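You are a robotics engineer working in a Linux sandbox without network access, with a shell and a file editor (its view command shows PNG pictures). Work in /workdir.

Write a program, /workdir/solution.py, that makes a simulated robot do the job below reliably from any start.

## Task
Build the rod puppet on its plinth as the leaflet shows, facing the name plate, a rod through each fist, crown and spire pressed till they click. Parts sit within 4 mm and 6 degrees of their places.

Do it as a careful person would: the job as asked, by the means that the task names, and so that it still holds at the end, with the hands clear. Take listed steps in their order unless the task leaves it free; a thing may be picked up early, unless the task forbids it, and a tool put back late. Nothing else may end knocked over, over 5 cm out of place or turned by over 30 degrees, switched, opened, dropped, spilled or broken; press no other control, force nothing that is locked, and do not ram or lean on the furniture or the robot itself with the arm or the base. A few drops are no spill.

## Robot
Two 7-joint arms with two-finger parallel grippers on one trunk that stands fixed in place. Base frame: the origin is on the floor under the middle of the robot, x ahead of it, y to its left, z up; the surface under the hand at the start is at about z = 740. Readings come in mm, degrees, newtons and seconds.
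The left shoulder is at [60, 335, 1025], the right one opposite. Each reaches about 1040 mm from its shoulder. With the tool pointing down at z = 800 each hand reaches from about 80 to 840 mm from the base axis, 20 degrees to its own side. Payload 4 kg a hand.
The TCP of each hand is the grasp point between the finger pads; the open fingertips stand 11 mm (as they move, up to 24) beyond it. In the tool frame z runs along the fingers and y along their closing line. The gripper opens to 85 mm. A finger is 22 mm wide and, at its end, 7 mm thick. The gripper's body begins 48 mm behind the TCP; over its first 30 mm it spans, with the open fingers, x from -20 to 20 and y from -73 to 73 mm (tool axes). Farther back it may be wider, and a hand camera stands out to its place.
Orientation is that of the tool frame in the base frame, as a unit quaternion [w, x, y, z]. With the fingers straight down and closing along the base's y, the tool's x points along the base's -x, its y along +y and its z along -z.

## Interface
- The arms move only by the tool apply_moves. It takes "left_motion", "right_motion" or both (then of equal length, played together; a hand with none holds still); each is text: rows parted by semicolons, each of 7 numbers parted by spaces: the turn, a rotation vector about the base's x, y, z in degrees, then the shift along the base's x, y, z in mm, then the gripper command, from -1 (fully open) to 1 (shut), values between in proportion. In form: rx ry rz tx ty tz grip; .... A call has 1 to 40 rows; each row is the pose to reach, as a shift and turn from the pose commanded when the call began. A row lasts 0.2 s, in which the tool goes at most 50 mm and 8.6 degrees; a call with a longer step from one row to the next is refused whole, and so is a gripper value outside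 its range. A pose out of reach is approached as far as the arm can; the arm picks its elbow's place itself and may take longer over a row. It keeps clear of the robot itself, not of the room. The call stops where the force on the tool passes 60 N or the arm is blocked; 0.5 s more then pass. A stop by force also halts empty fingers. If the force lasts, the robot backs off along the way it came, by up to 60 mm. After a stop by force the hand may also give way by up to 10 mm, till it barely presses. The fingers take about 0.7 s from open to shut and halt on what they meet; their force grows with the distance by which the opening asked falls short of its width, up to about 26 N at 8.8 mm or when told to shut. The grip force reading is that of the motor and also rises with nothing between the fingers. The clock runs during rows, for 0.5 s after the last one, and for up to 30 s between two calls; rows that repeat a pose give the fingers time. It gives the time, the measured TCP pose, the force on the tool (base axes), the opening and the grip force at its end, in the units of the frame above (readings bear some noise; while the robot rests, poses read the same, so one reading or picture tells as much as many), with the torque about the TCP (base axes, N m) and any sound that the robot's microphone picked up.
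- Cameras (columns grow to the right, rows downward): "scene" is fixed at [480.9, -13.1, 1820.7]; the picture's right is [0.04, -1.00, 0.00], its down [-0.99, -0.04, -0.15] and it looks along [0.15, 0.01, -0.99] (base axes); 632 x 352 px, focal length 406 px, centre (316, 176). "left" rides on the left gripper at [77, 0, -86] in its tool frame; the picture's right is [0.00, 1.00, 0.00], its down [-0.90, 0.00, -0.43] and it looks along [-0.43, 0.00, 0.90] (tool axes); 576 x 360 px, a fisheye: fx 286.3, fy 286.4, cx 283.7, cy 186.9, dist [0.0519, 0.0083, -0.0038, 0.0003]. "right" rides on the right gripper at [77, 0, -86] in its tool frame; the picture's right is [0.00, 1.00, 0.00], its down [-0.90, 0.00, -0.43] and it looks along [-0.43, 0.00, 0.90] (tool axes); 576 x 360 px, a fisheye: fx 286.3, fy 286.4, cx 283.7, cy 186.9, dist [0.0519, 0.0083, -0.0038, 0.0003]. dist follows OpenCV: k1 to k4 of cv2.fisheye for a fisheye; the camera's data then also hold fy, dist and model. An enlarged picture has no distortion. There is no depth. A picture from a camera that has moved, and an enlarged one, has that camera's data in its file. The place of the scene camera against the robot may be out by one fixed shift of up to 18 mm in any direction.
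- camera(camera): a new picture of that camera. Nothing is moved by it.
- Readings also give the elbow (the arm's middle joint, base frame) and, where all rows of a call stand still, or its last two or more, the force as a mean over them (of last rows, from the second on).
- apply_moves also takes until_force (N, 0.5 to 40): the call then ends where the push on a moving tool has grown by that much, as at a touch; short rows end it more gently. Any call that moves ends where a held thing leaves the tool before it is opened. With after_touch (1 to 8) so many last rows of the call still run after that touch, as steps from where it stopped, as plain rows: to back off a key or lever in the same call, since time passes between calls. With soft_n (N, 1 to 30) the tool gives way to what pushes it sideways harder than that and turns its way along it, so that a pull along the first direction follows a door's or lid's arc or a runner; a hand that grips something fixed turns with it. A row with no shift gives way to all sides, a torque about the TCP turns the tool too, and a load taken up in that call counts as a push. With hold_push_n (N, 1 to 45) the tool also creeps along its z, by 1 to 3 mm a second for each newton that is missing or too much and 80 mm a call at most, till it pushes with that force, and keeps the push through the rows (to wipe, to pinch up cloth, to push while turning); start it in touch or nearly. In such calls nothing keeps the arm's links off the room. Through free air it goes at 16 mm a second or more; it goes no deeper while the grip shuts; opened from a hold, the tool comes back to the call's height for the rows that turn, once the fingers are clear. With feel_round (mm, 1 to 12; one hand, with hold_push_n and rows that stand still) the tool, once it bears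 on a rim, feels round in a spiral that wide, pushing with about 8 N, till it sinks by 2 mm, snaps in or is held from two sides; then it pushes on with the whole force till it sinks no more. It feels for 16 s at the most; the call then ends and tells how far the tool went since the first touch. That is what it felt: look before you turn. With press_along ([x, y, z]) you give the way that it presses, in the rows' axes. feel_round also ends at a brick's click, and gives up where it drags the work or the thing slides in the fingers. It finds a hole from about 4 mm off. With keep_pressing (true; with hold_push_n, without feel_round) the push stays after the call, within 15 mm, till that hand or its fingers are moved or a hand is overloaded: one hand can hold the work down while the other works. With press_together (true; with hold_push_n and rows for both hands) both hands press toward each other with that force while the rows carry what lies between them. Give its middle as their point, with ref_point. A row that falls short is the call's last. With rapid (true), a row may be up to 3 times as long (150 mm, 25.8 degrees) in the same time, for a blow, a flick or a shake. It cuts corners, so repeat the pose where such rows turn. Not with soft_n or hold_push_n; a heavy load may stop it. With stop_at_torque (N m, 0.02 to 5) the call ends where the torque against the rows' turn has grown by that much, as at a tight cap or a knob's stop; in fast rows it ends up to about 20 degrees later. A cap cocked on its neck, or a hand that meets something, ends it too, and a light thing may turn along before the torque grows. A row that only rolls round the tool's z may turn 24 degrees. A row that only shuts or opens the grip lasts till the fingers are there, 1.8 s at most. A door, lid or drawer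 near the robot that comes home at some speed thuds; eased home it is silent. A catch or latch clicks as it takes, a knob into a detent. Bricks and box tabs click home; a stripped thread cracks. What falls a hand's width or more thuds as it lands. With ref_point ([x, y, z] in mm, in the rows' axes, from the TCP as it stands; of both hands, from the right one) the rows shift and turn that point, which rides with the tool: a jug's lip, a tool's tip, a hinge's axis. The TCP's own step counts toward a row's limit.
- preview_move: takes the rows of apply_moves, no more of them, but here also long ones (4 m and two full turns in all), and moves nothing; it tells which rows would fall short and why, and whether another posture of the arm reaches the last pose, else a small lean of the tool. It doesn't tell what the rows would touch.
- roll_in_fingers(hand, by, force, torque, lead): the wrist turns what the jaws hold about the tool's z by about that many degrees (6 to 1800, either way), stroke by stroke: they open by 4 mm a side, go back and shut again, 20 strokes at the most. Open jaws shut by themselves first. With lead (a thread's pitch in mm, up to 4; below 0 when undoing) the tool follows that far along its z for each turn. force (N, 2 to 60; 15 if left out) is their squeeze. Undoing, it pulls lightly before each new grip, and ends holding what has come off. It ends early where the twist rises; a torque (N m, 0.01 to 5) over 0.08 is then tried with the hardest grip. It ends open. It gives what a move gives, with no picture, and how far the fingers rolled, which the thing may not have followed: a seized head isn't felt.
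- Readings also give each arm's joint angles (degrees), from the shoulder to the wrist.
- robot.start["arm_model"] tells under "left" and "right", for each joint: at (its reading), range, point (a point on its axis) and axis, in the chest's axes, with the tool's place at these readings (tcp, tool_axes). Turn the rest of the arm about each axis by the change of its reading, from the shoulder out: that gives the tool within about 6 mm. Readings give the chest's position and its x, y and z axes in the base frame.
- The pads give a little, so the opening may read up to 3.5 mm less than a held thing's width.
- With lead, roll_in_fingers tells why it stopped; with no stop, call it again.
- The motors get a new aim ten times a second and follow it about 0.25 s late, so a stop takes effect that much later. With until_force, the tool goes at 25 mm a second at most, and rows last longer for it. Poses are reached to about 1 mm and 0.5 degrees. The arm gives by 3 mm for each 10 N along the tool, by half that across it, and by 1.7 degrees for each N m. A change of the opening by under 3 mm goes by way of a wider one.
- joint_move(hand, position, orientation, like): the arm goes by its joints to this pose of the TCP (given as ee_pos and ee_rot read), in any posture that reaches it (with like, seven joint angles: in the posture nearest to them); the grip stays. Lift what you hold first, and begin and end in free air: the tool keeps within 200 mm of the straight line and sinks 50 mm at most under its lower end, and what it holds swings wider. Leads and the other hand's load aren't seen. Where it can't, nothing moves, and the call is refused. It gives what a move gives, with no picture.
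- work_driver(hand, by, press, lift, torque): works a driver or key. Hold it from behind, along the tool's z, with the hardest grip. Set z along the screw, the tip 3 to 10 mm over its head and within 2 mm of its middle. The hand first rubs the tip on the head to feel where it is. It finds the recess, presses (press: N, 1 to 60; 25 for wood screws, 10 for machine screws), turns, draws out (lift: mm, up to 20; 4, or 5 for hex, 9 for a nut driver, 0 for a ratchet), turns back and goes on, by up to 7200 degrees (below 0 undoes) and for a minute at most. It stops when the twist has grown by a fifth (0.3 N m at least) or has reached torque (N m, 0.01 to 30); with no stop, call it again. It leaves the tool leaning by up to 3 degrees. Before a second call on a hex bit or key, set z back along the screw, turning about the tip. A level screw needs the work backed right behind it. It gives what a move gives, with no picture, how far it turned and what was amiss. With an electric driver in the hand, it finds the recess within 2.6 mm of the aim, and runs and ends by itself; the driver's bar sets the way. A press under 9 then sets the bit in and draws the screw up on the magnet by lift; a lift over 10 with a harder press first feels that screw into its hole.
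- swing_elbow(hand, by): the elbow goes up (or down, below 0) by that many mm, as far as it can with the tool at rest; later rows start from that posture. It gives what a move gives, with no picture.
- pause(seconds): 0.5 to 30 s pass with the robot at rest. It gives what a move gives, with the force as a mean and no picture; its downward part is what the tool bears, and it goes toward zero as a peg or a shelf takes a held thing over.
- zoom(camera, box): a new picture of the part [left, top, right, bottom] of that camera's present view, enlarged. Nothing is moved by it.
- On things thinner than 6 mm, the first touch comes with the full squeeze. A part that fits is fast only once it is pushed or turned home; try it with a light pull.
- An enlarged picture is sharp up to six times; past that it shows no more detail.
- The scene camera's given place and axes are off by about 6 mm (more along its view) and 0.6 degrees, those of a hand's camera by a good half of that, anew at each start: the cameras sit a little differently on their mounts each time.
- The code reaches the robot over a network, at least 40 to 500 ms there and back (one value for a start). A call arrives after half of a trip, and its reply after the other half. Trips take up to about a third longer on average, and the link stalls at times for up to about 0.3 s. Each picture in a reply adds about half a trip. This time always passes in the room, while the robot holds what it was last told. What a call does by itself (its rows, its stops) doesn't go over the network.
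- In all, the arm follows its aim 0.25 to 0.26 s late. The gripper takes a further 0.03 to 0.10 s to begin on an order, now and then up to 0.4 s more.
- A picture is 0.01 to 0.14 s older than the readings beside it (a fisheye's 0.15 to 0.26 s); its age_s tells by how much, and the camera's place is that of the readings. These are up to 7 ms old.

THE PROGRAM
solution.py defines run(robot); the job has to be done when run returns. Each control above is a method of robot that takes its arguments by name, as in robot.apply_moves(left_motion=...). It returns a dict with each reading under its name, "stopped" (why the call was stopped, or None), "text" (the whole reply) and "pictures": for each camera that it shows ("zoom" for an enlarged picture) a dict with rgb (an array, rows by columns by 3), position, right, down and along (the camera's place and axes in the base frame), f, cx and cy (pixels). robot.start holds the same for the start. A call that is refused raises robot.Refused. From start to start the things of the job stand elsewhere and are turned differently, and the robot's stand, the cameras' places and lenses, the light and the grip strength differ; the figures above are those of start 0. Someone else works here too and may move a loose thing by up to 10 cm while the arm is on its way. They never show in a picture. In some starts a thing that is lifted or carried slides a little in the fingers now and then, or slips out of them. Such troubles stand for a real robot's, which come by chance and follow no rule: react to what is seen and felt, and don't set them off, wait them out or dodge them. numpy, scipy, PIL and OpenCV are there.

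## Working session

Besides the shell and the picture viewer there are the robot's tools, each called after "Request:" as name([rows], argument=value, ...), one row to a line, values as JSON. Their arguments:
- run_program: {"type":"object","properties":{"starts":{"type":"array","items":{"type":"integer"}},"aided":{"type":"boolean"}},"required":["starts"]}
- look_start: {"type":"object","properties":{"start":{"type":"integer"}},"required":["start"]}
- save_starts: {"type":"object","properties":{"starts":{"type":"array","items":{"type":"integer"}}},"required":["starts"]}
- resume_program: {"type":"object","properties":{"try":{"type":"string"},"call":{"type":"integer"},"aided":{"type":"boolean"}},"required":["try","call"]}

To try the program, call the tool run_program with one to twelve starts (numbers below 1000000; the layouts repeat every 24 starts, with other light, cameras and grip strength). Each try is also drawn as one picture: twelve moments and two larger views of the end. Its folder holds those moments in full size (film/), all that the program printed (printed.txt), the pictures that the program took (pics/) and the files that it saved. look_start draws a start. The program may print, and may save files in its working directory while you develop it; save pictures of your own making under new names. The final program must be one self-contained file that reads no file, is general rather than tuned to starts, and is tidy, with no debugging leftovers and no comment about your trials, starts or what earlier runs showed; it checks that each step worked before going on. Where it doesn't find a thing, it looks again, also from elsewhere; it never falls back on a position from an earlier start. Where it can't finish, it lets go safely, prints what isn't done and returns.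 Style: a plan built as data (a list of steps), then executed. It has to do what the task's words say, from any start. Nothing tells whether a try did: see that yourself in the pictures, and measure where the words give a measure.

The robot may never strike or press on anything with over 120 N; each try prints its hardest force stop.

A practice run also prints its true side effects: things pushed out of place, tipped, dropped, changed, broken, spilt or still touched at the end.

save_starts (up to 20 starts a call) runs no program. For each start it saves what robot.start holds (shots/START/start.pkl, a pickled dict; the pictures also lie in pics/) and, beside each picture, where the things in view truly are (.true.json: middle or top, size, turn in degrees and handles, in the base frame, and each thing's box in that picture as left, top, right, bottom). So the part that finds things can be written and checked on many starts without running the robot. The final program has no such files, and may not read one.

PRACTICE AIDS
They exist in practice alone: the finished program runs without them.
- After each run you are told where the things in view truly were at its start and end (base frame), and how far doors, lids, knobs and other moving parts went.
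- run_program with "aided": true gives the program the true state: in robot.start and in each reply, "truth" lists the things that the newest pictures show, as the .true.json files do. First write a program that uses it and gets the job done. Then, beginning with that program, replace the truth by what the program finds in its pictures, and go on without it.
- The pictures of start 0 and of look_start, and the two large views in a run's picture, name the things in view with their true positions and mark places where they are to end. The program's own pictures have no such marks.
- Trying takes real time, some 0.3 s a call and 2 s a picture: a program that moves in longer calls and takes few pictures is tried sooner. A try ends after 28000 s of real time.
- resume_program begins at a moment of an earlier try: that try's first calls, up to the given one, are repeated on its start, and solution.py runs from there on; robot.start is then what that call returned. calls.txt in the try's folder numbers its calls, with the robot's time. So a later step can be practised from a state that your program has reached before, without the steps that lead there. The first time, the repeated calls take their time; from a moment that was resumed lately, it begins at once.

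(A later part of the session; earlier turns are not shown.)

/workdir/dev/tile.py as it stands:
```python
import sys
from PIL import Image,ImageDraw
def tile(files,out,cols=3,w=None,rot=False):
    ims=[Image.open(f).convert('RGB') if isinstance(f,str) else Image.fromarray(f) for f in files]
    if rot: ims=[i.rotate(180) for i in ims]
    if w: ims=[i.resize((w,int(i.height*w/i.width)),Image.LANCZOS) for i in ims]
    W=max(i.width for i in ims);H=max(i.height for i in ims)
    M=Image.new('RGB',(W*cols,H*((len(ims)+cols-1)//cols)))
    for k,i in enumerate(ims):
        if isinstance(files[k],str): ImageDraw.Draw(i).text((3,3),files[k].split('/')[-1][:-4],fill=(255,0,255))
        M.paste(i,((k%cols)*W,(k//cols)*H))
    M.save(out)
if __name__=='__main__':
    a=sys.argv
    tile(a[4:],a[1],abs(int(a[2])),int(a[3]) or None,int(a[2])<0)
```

```bash
cd /workdir; for d in $(ls -d runs/* | tail -4); do echo $d; cat $d/printed.txt | sed 's/array//g; s/  */ /g; s/, /,/g' | head -$([ $d = $(ls -d runs/* | tail -4|head -1) ] && echo 40 || echo 2); done
```

```text
runs/008_start2
(([ 0.8,-0.1,-0.6]),([-0.1,-0.1,0.2])) [13.7,34.2,-12.5,91.2,28.2,16.9,-25.5]
still (([ 0.3,0.2,-0.2]),([ 0. ,-0.1,0.2]))
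still (([ 0.3,0.2,-0.1]),([ 0. ,-0.1,0.2]))
still (([ 0.3,0.2,-0.1]),([ 0. ,-0.1,0.2]))
0 [[0.3,0.2,-0.1],[1.0,-0.1,-0.5],[0.9,-0.1,-0.5],[0.9,0.0,-0.4],[2.0,-1.1,-0.2],[2.0,-1.0,-0.3],[2.3,0.4,-0.1],[2.3,0.3,-0.2],[0.9,-0.2,-0.3],[1.0,-0.2,-0.3],[1.0,-0.2,-0.4],[1.0,-0.2,-0.3],[1.0,-0.2,-0.3],[0.2,0.2,-0.3]]
1 [[0.2,0.1,-0.3],[0.2,0.1,-0.4],[0.2,0.1,-0.3],[-0.2,1.7,-0.4],[-0.2,1.6,-0.4],[-0.2,1.6,-0.4],[0.2,2.4,-0.4],[0.2,2.2,-0.4],[-0.2,1.5,-0.3],[-0.2,1.6,-0.4],[-0.2,1.6,-0.5],[0.7,0.8,0.8],[0.1,0.1,0.6],[0.0,0.3,0.7]]
2 [[0.0,0.3,0.6],[0.0,0.2,0.6],[0.1,0.3,0.6],[0.1,0.1,1.6],[0.1,0.1,1.5],[0.0,0.1,1.5],[0.0,0.1,1.5],[0.0,0.1,1.5],[0.0,0.1,1.5],[0.2,0.3,0.6],[0.2,0.2,0.5],[0.2,0.2,0.6],[0.2,0.2,0.6],[0.2,0.2,0.6]]
desc (([-0.3,-0.1,-0.5]),([-0.1,-0.1,0.2])) (([ 0.1,0.1,-0.6]),([ 0. ,-0.1,0.2]))
desc (([-1. ,0.4,-0.1]),([ 0. ,-0.1,0.2])) (([-0.5,0.2,0.2]),([ 0. ,-0.1,0.2]))
desc (([ 0. ,0.5,-0.4]),([ 0. ,-0.1,0.2])) (([ 0.1,-0.6,0.4]),([ 0. ,-0.1,0.2]))
desc (([-0.5,0.1,-0.1]),([ 0. ,-0. ,0.2])) (([-0. ,0.2,-0.2]),([ 0. ,-0.1,0.2]))
desc (([ 0.1,0.1,-0.2]),([-0.1,-0.2,0.3])) (([-0.1,0.4,-0.1]),([ 0. ,-0.1,0.2]))
desc (([-0.5,0. ,-0.3]),([-0.1,-0.1,0.2])) (([-0.5,0.1,0.6]),([ 0. ,-0.1,0.2]))
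spiral (([ 0.1,-0.1,0.2]),([ 0. ,-0.1,0.2]))
spiral (([ 0.4,-0.2,-0.3]),([ 0. ,-0.1,0.2]))
spiral (([-0.1,-0.6,0.2]),([ 0. ,-0.1,0.2]))
spiral (([-0. ,-0.8,0. ]),([ 0. ,-0.1,0.2]))
runs/008_start3
(([-0.1,0.7,0.3]),([ 0.1,-0.1,0. ])) [26.6,33.1,7.5,92.0,-11.1,15.2,7.8]
still (([-0.6,0.2,-0.5]),([ 0.1,-0.1,0. ]))
runs/008_start4
(([ 1.8,0. ,-0.9]),([-0.1,-0. ,0.1])) [38.2,34.8,26.1,92.2,-43.7,19.6,35.3]
still (([ 1.3,-0.2,-1.5]),([ 0.1,-0.1,0.1]))
runs/008_start5
(([-2.1,3. ,0.4]),([-0.2,0.1,-0.1])) [27.0,33.1,7.5,91.9,-9.4,15.5,5.9]
still (([-2.8,3.1,-0.6]),([-0.1,0.1,0.1]))
```

```bash
cd /workdir
mkdir -p src; cat > src/00_head.py <<'E'
"""Builds the rod puppet on its plinth, in the order of the leaflet.

The job is the list PLAN at the end of this file.  Every step finds its part by fitting a model of
it to pictures of the hand cameras, plans a grasp that is clear and in reach at both ends, lines the
part up under the eyes of both hands, feels it home and checks in new pictures that it sits.

Lengths are in mm, angles in degrees, forces in N.  A pose is a 4 x 4 matrix.
"""
import itertools
import math
from dataclasses import dataclass, field
from functools import cached_property, lru_cache

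import cv2
import numpy as np
from scipy import ndimage
from scipy.spatial.transform import Rotation

E
cat > src/10_geom.py <<'E'

# ---------------------------------------------------------------------------------------- geometry

X, Y, Z = np.eye(3)
norm = np.linalg.norm


def unit(v):
    v = np.asarray(v, float)
    return v / np.maximum(norm(v, axis=-1, keepdims=True), 1e-9)


def rot(vector):
    """Rotation matrices of rotation vectors."""
    return Rotation.from_rotvec(vector, degrees=True).as_matrix()


def rotvec(matrix):
    return Rotation.from_matrix(matrix).as_rotvec(degrees=True)


def pose(position=(0, 0, 0), rotation=np.eye(3)):
    position, rotation = np.asarray(position, float), np.asarray(rotation, float)
    T = np.zeros(np.broadcast_shapes(position.shape[:-1], rotation.shape[:-2]) + (4, 4))
    T[..., :3, :3], T[..., :3, 3], T[..., 3, 3] = rotation, position, 1
    return T


def inv(T):
    back = np.swapaxes(T[..., :3, :3], -1, -2)
    return pose(-(back @ T[..., :3, 3:])[..., 0], back)


def place(T, points):
    """Points of a frame in the outer frame; a stack of poses gives a stack of results."""
    points = np.asarray(points, float)
    shift = T[..., :3, 3] if points.ndim == 1 else T[..., None, :3, 3]
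    return points @ np.swapaxes(T[..., :3, :3], -1, -2) + shift


def shifted(T, by):
    return pose(T[..., :3, 3] + by, T[..., :3, :3])


def turned(T, vector, about):
    """The pose turned by a rotation vector about a point."""
    R = rot(vector)
    return pose(about - R @ about, R) @ T


def axes_from(z, y):
    """Rotations with this z axis and a y axis as near to y as can be."""
    z = unit(z)
    x = unit(np.cross(y, z))
    return np.stack([x, np.cross(z, x), z * np.ones_like(x)], -1)


def swing(a, b):
    """The shortest rotation vector that turns direction a into direction b."""
    across = np.cross(a, b)
    if norm(across) < 1e-9:
        across = 1e-9 * np.cross(a, [0.6, 0.48, 0.64])
    return across / norm(across) * math.degrees(math.atan2(norm(across), np.dot(a, b)))


def angle(a, b):
    return np.degrees(np.arccos(np.clip(np.sum(unit(a) * unit(b), -1), -1, 1)))


def heading(azimuth, elevation=0.0):
    a, e = np.radians(azimuth), np.radians(elevation)
    return np.stack(np.broadcast_arrays(np.cos(e) * np.cos(a), np.cos(e) * np.sin(a), np.sin(e)), -1)


def between(A, B, shares):
    """Poses on the straight way from A to B."""
    shares = np.asarray(shares, float)[:, None]
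    turn = rot(shares * rotvec(B[:3, :3] @ A[:3, :3].T))
    return pose(A[:3, 3] + shares * (B[:3, 3] - A[:3, 3]), turn @ A[:3, :3])


def gap(A, B):
    """Distance and angle between two poses."""
    return norm(A[:3, 3] - B[:3, 3]), norm(rotvec(A[:3, :3] @ B[:3, :3].T))

E
cat > src/30_kin.py <<'E'

# -------------------------------------------------------------------------------------- kinematics

UPPER_ARM, FOREARM, WRIST_TO_TCP = 420.8, 314.4, 309.6
SWIVELS = np.arange(-60, 101, 10.0)


def _spin(axis, degrees):
    """Rotations about the y (1) or z (2) axis."""
    c, s = np.cos(np.radians(degrees)), np.sin(np.radians(degrees))
    i, j = (axis + 1) % 3, (axis + 2) % 3
    R = np.zeros(np.shape(degrees) + (3, 3))
    R[..., axis, axis], R[..., i, i], R[..., j, j], R[..., j, i], R[..., i, j] = 1, c, c, s, -s
    return R


def _zyz(R):
    return np.degrees(np.stack([np.arctan2(R[..., 1, 2], R[..., 0, 2]),
                                np.arccos(np.clip(R[..., 2, 2], -1, 1)),
                                np.arctan2(R[..., 2, 1], -R[..., 2, 0])], -1))


def wrap(degrees):
    return (degrees + 180) % 360 - 180


class Chain:
    """An arm as ball shoulder, hinged elbow and ball wrist: near enough to plan postures with."""

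    def __init__(self, model, chest):
        points, axes = np.array(model["point"]), np.array(model["axis"])
        self.shoulder = np.array([*points[0, :2], 0.0]) + chest
        self.outward = np.sign(points[0, 1])
        self.limits = np.array(model["range"])
        along = {0: Z, 2: points[3] - points[1], 4: points[5] - points[3], 6: points[6] - points[5]}
        self.signs = np.array([np.sign(axes[i] @ along[i]) if i in along else 1 for i in range(7)])
        self.flange = np.eye(3)
        bare = self.forward(np.array(model["at"]))[0][:3, :3]
        self.flange = rot(Z * round(rotvec(bare.T @ np.array(model["tool_axes"]).T)[2] / 90) * 90)

    def forward(self, q):
        """Tool pose, elbow and wrist at these joint angles."""
        a = q * self.signs
        R = _spin(2, a[..., 0]) @ _spin(1, a[..., 1]) @ _spin(2, a[..., 2])
        elbow = self.shoulder + UPPER_ARM * R[..., 2]
        R = R @ _spin(1, a[..., 3])
        wrist = elbow + FOREARM * R[..., 2]
        R = R @ _spin(2, a[..., 4]) @ _spin(1, a[..., 5]) @ _spin(2, a[..., 6]) @ self.flange
        return pose(wrist + WRIST_TO_TCP * R[..., 2], R), elbow, wrist

    def postures(self, T):
        """Joint angles [..., posture, 7] for every elbow swivel and either bend of the wrist."""
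        T = T[..., None, :, :]
        span = T[..., :3, 3] - WRIST_TO_TCP * T[..., :3, 2] - self.shoulder
        d = np.clip(norm(span, axis=-1, keepdims=True), 150, UPPER_ARM + FOREARM - 0.01)
        along = unit(span)
        up = unit(Z - along * along[..., 2:])
        side = np.cross(up, along) * self.outward
        foot = (UPPER_ARM ** 2 - FOREARM ** 2 + d ** 2) / (2 * d)
        swivel = np.radians(SWIVELS)[:, None]
        elbow = foot * along + np.sqrt(UPPER_ARM ** 2 - foot ** 2) * (np.cos(swivel) * up + np.sin(swivel) * side)
        fore = d * along - elbow
        hinge = np.cross(elbow, fore)
        wrist = _zyz(np.swapaxes(axes_from(fore, hinge), -1, -2) @ T[..., :3, :3] @ self.flange.T)
        q = np.concatenate([_zyz(axes_from(elbow, hinge)), angle(elbow, fore)[..., None], wrist], -1)
        flipped = q * [1, 1, 1, 1, 1, -1, 1] + [0, 0, 0, 0, 180, 0, 180]
        return wrap(np.concatenate([q, flipped], -2) * self.signs)

    def strain(self, q):
        """0 for an easy posture, growing towards joint limits and singular postures; inf past them."""
        room = np.minimum(q - self.limits[:, 0], self.limits[:, 1] - q)
        cost = np.sum(np.clip(1 - room / [25, 20, 25, 30, 30, 20, 30], 0, None) ** 2, -1) * 3
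        cost += 4 * np.clip(1 - abs(q[..., 5]) / 40, 0, None) ** 2 + 3 * np.clip(1 - q[..., 1] / 25, 0, None) ** 2
        return np.where(room.min(-1) < 5, np.inf, cost)

E
cat > dev/kin_test.py <<'E'
import pickle
exec(open('src/00_head.py').read()+open('src/10_geom.py').read()+open('src/30_kin.py').read())
d=pickle.load(open('shots/0/start.pkl','rb'))
for s in ('left','right'):
    c=Chain(d['arm_model'][s],np.array(d['chest position']));q=np.array(d[s+'_joint angles'])
    T,e,w=c.forward(q);print(c.signs,c.flange.round(),T.round(2),e,d[s+'_elbow'],d[s+'_ee_pos'])
    Q=c.postures(T);k=np.argmin(abs(Q-q).max(-1));print(Q[k].round(1),q,SWIVELS[k%len(SWIVELS)],abs(c.forward(Q)[0]-T).max())
c=Chain(d['arm_model']['right'],np.array(d['chest position']))
for r in pickle.load(open('runs/007_start2/log.pkl','rb'))[::4]:
    T,e,w=c.forward(np.array(r['right_joint angles']));print((T[:3,3]-r['right_ee_pos']).round(1),(e-r['right_elbow']).round(1))
E
python3 dev/kin_test.py; grep -n joint_move -B1 runs/007_start2/calls.txt runs/008_start2/calls.txt
```

```text
[-1.  1.  1.  1.  1.  1.  1.] [[-1.  0.  0.]
 [-0. -1.  0.]
 [ 0.  0.  1.]] [[-1.00000e+00  0.00000e+00 -0.00000e+00  5.24650e+02]
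 [ 0.00000e+00  1.00000e+00  0.00000e+00  1.64220e+02]
 [ 0.00000e+00  0.00000e+00 -1.00000e+00  1.00643e+03]
 [ 0.00000e+00  0.00000e+00  0.00000e+00  1.00000e+00]] [ 280.14307721  349.65617098 1382.82131485] [276.0, 358.6, 1386.0] [517.4, 165.8, 1011.2]
[ -1.7  30.3 -35.7  78.5  17.6  76.8 145.8] [ -5.1  31.7 -42.1  78.5  21.1  77.8 142.9] 20.0 3.410605131648481e-13
[ 1.  1. -1.  1. -1.  1. -1.] [[-1. -0.  0.]
 [ 0. -1.  0.]
 [ 0.  0.  1.]] [[-1.00000e+00 -0.00000e+00  0.00000e+00  4.82170e+02]
 [-0.00000e+00  1.00000e+00  0.00000e+00 -2.75910e+02]
 [-0.00000e+00  0.00000e+00 -1.00000e+00  1.03588e+03]
 [ 0.00000e+00  0.00000e+00  0.00000e+00  1.00000e+00]] [ 250.20331223 -487.99285381 1365.23435123] [240.8, -494.9, 1368.8] [467.7, -276.9, 1043.5]
[-40.1  37.9 -84.5  88.3  37.7  87.8 135.5] [-39.7  36.  -81.5  88.3  35.6  86.3 137.6] 50.0 5.115907697472721e-13
[10.5  5.6 -8.5] [ 4.1  8.1 -2.2]
[11.4  5.4 -8.7] [ 4.1  8.1 -2.2]
[11.3  5.5 -8.8] [ 4.1  8.1 -2.2]
[ 6.   1.3 -3.9] [ 2.7  4.9 -1.4]
[10.7  6.1 -8.8] [ 7.6  9.8 -6.2]
[ 7.7  2.9 -4.9] [4.5 6.3 0.9]
[-1.5 -1.4  0.8] [-2.2  4.   1.5]
runs/007_start2/calls.txt-38-38 41.6 s zoom
runs/007_start2/calls.txt:39:39 53.5 s joint_move
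--
runs/008_start2/calls.txt:1:1 8.4 s joint_move
```

```bash
cd /workdir; cat > dev/rect.py <<'E'
import pickle,numpy as np,cv2,sys
sys.path.insert(0,'/workdir/dev')
from tile import tile
from base import qR
def rect(cam,O,ex,ey,xr,yr,s=4,grid=10,lab=2):
    xs=np.arange(xr[0],xr[1],1/s);ys=np.arange(yr[1],yr[0],-1/s)
    P=np.array(O)+xs[None,:,None]*np.array(ex)+ys[:,None,None]*np.array(ey)-cam['position']
    u=cam['cx']+cam['f']*(P@cam['right'])/(P@cam['along'])-.5;v=cam['cy']+cam['f']*(P@cam['down'])/(P@cam['along'])-.5
    im=cv2.remap(cam['rgb'],u.astype('f4'),v.astype('f4'),cv2.INTER_CUBIC);im=(255*(im/255.)**0.7).astype('u1');g=im.copy()
    for x in range(int(np.ceil(xr[0]/grid))*grid,xr[1],grid):
        c=int(round((x-xr[0])*s));g[:,c]=(255,0,255) if x==0 else (0,255,255)
    for y in range(int(np.ceil(yr[0]/grid))*grid,yr[1]+1,grid):
        c=min(int(round((yr[1]-y)*s)),len(ys)-1);g[c]=(255,0,255) if y==0 else (0,255,255)
    im=cv2.addWeighted(im,.6,g,.4,0)
    for x in range(int(np.ceil(xr[0]/grid/lab))*grid*lab,xr[1],grid*lab): cv2.putText(im,str(x),(int((x-xr[0])*s)-6,10),0,0.35,(255,0,0))
    for y in range(int(np.ceil(yr[0]/grid/lab))*grid*lab,yr[1],grid*lab): cv2.putText(im,str(y),(0,int((yr[1]-y)*s)+3),0,0.35,(255,0,0))
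    return im
if __name__=='__main__':
    L=lambda n:pickle.load(open(f'runs/007_start2/{n}.pkl','rb'))
    ims=[]
    for n,ax in(('g_side_open',0),('g_front_open',1),('g_front_shut',1)):
        c=L(n);print(c['state'],c['position'])
        p=np.array([519.3,-150.3,1051.5]) if ax==0 else np.array([518.7,-149.6,1050.8])
        ims.append(rect(c,p,[-1,0,0],[0,0,1],(-90,110),(-40,200),2.5))
    c=L('own_shut');R=np.diag([-1.,1,-1]);ims.append(rect(c,np.array([519.3,-150.3,1051.5])+R@[11,0,0],[0,1,0],[0,0,1],(-50,50),(-30,50),5,5))
    tile(ims,'dev/t.png',4)
E
python3 dev/rect.py
```

```text
{'left_ee_pos': [518.0, 116.8, 1223.2], 'left_ee_rot': [0.325, 0.543, 0.702, -0.327], 'left_width': 85.3, 'right_ee_pos': [519.3, -150.3, 1051.5], 'right_ee_rot': [0.001, 0.001, 1.0, 0.0], 'right_width': 85.4} [ 493.   227.7 1211.4]
{'left_ee_pos': [518.0, 116.8, 1223.2], 'left_ee_rot': [0.325, 0.543, 0.702, -0.327], 'left_width': 85.3, 'right_ee_pos': [519.3, -150.3, 1051.5], 'right_ee_rot': [0.001, 0.001, 1.0, 0.0], 'right_width': 85.4} [ 493.   227.7 1211.3]
{'left_ee_pos': [518.0, 116.8, 1223.2], 'left_ee_rot': [0.325, 0.543, 0.702, -0.327], 'left_width': 85.3, 'right_ee_pos': [519.3, -150.3, 1051.5], 'right_ee_rot': [0.001, 0.001, 1.0, 0.0], 'right_width': 85.4} [ 493.1  227.8 1211.3]
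```

View /workdir/dev/t.png

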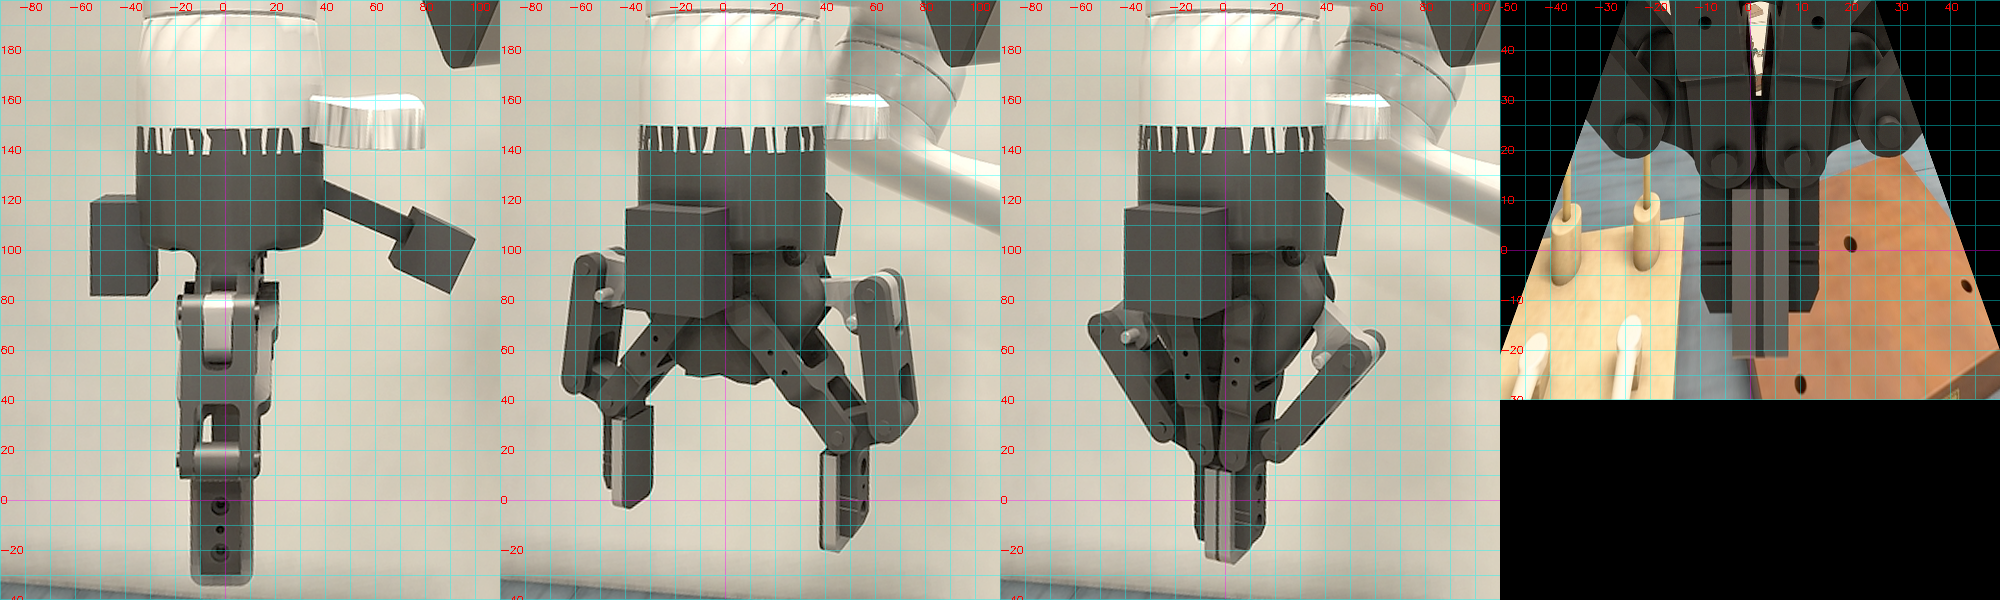

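```bash
cd /workdir
cat > dev/collect_base.py <<'E'
import pickle
from PIL import Image
def qR(q): return Rotation.from_quat([q[1],q[2],q[3],q[0]]).as_matrix()
def Rq(R):
    x,y,z,w=Rotation.from_matrix(R).as_quat(); return [float(v) for v in (w,x,y,z)]
def campose(p): return pose(p['position'],np.stack([p['right'],p['down'],p['along']],1))
class H:
    def __init__(s,robot,side):
        s.r=robot;s.side=side;S=robot.start;s.chain=Chain(S['arm_model'][side],np.array(S['chest position']));s.read(S);s.aim=s.T;s.g=-1
        s.lens=S['pictures'][side];s.mount=inv(s.T)@campose(s.lens)
    def read(s,r):
        s.last=r;s.T=pose(r[s.side+'_ee_pos'],qR(r[s.side+'_ee_rot']));s.q=np.array(r[s.side+'_joint angles']);s.w=r[s.side+'_width'];s.F=np.array(r[s.side+'_force'])
    def line(s,T=None,w=None,step=40,hold=0,**k):
        T=s.aim if T is None else T
        if w is not None:s.g=1-w/42.5
        d,a=gap(T,s.aim);n=min(40-hold,max(1,math.ceil(max(d/step,a/8))))
        W=list(between(s.aim,T,np.arange(1,n+1)/n))+[T]*hold
        rows=';'.join(' '.join('%.3f'%v for v in [*rotvec(P[:3,:3]@s.aim[:3,:3].T),*(P[:3,3]-s.aim[:3,3]),s.g]) for P in W)
        r=s.r.apply_moves(**{s.side+'_motion':rows},**k);s.read(r);s.aim=s.T if r['stopped'] else T
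        return r
    def best(s,Ts):
        Q=s.chain.postures(np.array(Ts));c=s.chain.strain(Q).max(0)
        _,e,w=s.chain.forward(Q)
        c=c+np.where(e[...,1].min(0)<-500,np.inf,0)+np.where(w[...,1].min(0)<-560,np.inf,0)+np.where(np.minimum(w[...,2],e[...,2]).min(0)<880,np.inf,0)+np.tile((SWIVELS-20)/60,2)**2*.5+abs(Q[0]-s.q).max(-1)/150
        c=c+np.where(abs(Q-Q[0]).max((0,-1))>90,np.inf,0)
        k=np.argmin(c);return c[k],Q[0,k]
    def jump(s,T,*also):
        c,q=s.best([T,*also]);assert c<99,('unreachable',T)
        try:r=s.r.joint_move(hand=s.side,position=T[:3,3].tolist(),orientation=Rq(T[:3,:3]),like=q.tolist())
        except s.r.Refused as e: print('refused',e,q.round(),s.q);return False
        s.read(r);s.aim=s.T if r['stopped'] else T
        if r['stopped'] or abs(s.q-q).max()>15:print('jump',r['stopped'],q.round(),s.q)
        return True
    def view_pose(s,P,d,direction,roll=0,off=12):
        # direction: from camera to target
        R=axes_from(direction,np.cross(Z,direction) if abs(direction[2])<.99 else Y)@rot(Z*(roll+90))@rot(X*-off)
        return pose(P-d*unit(direction),R)@inv(s.mount)
    def snap(s,P,size,name=None,extra=None):
        c=s.lens;x,y,z=place(inv(s.T@s.mount),P);r=math.hypot(x,y);t=math.atan2(r,z);k=c['dist'];td=t*(1+k[0]*t**2+k[1]*t**4+k[2]*t**6+k[3]*t**8)
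        u,v=c['cx']+c['f']*td*x/max(r,1e-9),c['cy']+c['fy']*td*y/max(r,1e-9);h=max(48,size/2/norm([x,y,z])*286)
        r=s.r.zoom(camera=s.side,box=[int(max(0,u-h)),int(max(0,v-h)),int(min(576,u+h)),int(min(360,v+h))])
        z=r['pictures']['zoom'];z.update(truth=r.get('truth'),tool=s.T,side=s.side,w=s.w,extra=extra)
        if name:pickle.dump(z,open(name+'.pkl','wb'))
        return z
def tool(P,az,tilt,depth=0,top=True,closing=None):
    z=heading(az,tilt-90);y=heading(az-90 if top else az+90) if closing is None else closing
    return pose(np.array(P)-depth*z,axes_from(z,y))
def truth(r,name):
    t=r['truth'];t=t['things'] if isinstance(t,dict) else t
    return [x for x in t if x['name']==name]
E
cat src/00_head.py src/10_geom.py src/30_kin.py dev/collect_base.py > solution.py; cat >> solution.py <<'E'
def show(A,B,grip,P0,name,size,pts):
    """grip: part pose in tool frame; look from given part-frame directions"""
    rng=np.random.default_rng(1)
    for tag,v,P,sz in pts:
        best=(1e9,)
        for i in range(1500):
            s=1 if A.side=='left' else -1
            T=tool([rng.uniform(500,580),s*rng.uniform(-20,60),rng.uniform(1080,1160)],-s*rng.uniform(0,90),rng.uniform(20,100))@pose(rotation=rot(Z*rng.choice([0,0,90,-90,180,45,-45])))
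            part=T@grip;d=-part[:3,:3]@unit(v);Q=place(part,P)
            if d[1]*s<0.3 or d[2]>0.2:continue
            if place(part,[[0,0,0]])[0,2]<900:continue
            for roll in(0,90,180,270):
                V=B.view_pose(Q,215,d,roll)
                if min(norm(place(T,[0,0,-a])-place(V,[0,0,-b])) for a in(0,80,160,300) for b in(0,80,160,300))<125:continue
                c=A.best([T])[0]+B.best([V])[0]+gap(T,A.T)[1]/60+gap(V,B.T)[1]/90
                if c<best[0]:best=(c,T,V,Q)
        if best[0]>50: print('no view',name,tag);continue
        c,T,V,Q=best
        if gap(T,A.T)[1]>30: B.line(shifted(B.T,-60*B.T[:3,2]))
        if not A.jump(T) or not B.jump(V):continue
        r=A.r.pause(seconds=.5);A.read(r);B.read(r)
        B.snap(Q,sz,f'{name}_{tag}',dict(holder=A.T,part=A.T@grip,w=A.w))
def run(robot):
    L,R=H(robot,'left'),H(robot,'right');S=robot.start
    def th(n,i=0):
        t=sorted(truth(S,n),key=lambda t:-t['centre'][2]*10+t['centre'][0])[i];c=np.array(t['centre']);c[2]=t['foot_top_z'][0]
        return pose(c,rot(Z*t['yaw'])),t['yaw']+90
    jobs={2:['rod','torso'],8:['wing','head'],9:['ua','fa'],11:['hr','crown'],23:['spire','skirt'],19:['belt','collar']}
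    key={(712,-63):2,(710,-63):9,(687,-115):11}.get(tuple(truth(S,'puppet plinth')[0]['centre'][:2])) or {570:8,688:23,633:19}[truth(S,'carved skirt')[0]['centre'][0]]
    home={'left':tool([450,260,1130],-20,20),'right':tool([450,-260,1130],20,20)}
    L.jump(home['left']);R.jump(home['right'])
    for j in jobs[key]:
        side=lambda z,sz:[('front',[0,-1,0],[0,0,z],sz),('side',[1,0,0],[0,0,z],sz)]
        if j=='rod': P,az=th('centre rod');A,G,w,up=L,tool(place(P,[0,0,190]),-15,70,10),30,70;pts=[('low',[0,-1,0],[0,0,15],60),('top',[0,-1,.2],[0,0,210],60)]
        if j=='torso': P,az=th('painted torso');A,G,w,up=L,tool(place(P,[0,-12,49]),az,50,5),85,100;pts=side(30,100)+[('below',[0,-.2,-1],[0,0,20],100),('above',[0,.1,1],[0,0,50],100),('back',[0,1,0],[0,0,30],100)]
        if j=='wing': P,az=th('gilt back wing');A,G,w,up=L,tool(place(P,[0,0,85]),az,70,10),80,100;pts=[('back',[0,1,0],[0,0,53],125),('side',[1,0,0],[0,0,15],60),('front',[0,-1,-.3],[0,0,15],60)]
        if j=='head': P,az=th('white-faced head');A,G,w,up=L,tool(place(P,[0,5,48]),az,50,10),65,100;pts=side(33,90)+[('below',[0,-.2,-1],[0,0,5],70)]
        if j=='ua': P,az=th('upper arm');A,G,w,up=R,tool(place(P,[-13,0,52]),az+90,0,17,closing=P[:3,1]),40,50;pts=[('front',[0,-1,0],[0,0,30],80),('side',[-1,0,0],[0,0,30],80),('below',[0,0,-1],[0,0,30],80)]
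        if j=='fa': P,az=th('forearm');A,G,w,up=R,tool(place(P,[0,8,22]),az,35,15),35,60;pts=[('side',[1,0,0],[0,0,15],90),('back',[0,1,0],[0,30,12],50),('below',[0,0,-1],[0,0,15],90)]
        if j=='hr': P,az=th('hand rod');A,G,w,up=R,tool(place(P,[0,0,160]),5,70,10),30,70;pts=[('low',[0,-1,0],[0,0,15],60),('top',[0,1,0],[0,0,185],60)]
        if j=='crown': P,az=th('gilt crown');P[:3,:3]=rot(Z*-90);A,G,w,up=R,tool(place(P,[0,0,8]),30,15,20),65,100;pts=[('front',[0,1,0],[0,0,20],60),('below',[0,.2,-1],[0,0,0],60)]
        if j=='spire': P,az=th('crown spire');P[:3,:3]=rot(Z*-90);A,G,w,up=R,tool(place(P,[0,0,7]),10,10,21),45,100;pts=[('front',[0,1,0],[0,0,15],60),('below',[0,.2,-1],[0,0,0],60)]
        if j=='skirt': P,az=th('carved skirt');P[:3,:3]=rot(Z*-90);A,G,w,up=L,tool(place(P,[0,0,75]),0,30,10),75,100;pts=[('front',[0,1,0],[0,0,48],120),('below',[0,.2,-1],[0,0,0],80)]
        if j=='belt': P,az=th('carved belt');P[:3,:3]=rot(Z*-90);A,G,w,up=L,tool(place(P,[0,0,8]),-10,10,19),70,100;pts=[('front',[0,1,0],[0,0,7],60),('below',[0,.2,-1],[0,0,0],60)]
        if j=='collar': P,az=th('gilt collar');P[:3,:3]=rot(Z*-90);A,G,w,up=L,tool(place(P,[0,0,7]),-10,10,20),60,100;pts=[('front',[0,1,0],[0,0,5],60),('below',[0,.2,-1],[0,0,0],60)]
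        if j=='ua' and A.best([G])[0]>9: G=G@pose(rotation=rot(Z*180))
        B=R if A is L else L
        pre=shifted(G,Z*70-40*G[:3,2]) if j not in('rod','hr') else shifted(G,-70*G[:3,2]);lift=shifted(G,Z*up)
        high=shifted(lift,[520-G[0,3],0,0]);high[2,3]=max(high[2,3],1100)
        A.line(w=w)
        A.jump(high,pre,G,lift);A.jump(pre,G,lift);A.line(G,step=20);A.line(w=0,hold=4);w0=A.w;A.snap(A.T[:3,3],100,j+'_own0',dict(part=P))
        grip=inv(A.T)@P
        r=A.line(lift,step=10);print(j,'w',w0,A.w,A.last[A.side+'_grip_force'],A.F,r['stopped'])
        A.jump(high)
        show(A,B,grip,P,j,0,pts)
        B.line(shifted(B.T,-80*B.T[:3,2]));B.jump(home[B.side]);A.jump(high,lift,G);A.jump(lift,G);A.line(shifted(G,Z*(up-25 if j in('rod','hr') else 25)))
        r=A.line(shifted(G,Z*.5),step=1.5,until_force=6);print('back',r['stopped'],(A.T[:3,3]-G[:3,3]).round(1),A.F)
        A.line(w=w,hold=2);A.line(pre);A.jump(high);A.jump(home[A.side])
E
```

```text
(no output)
```

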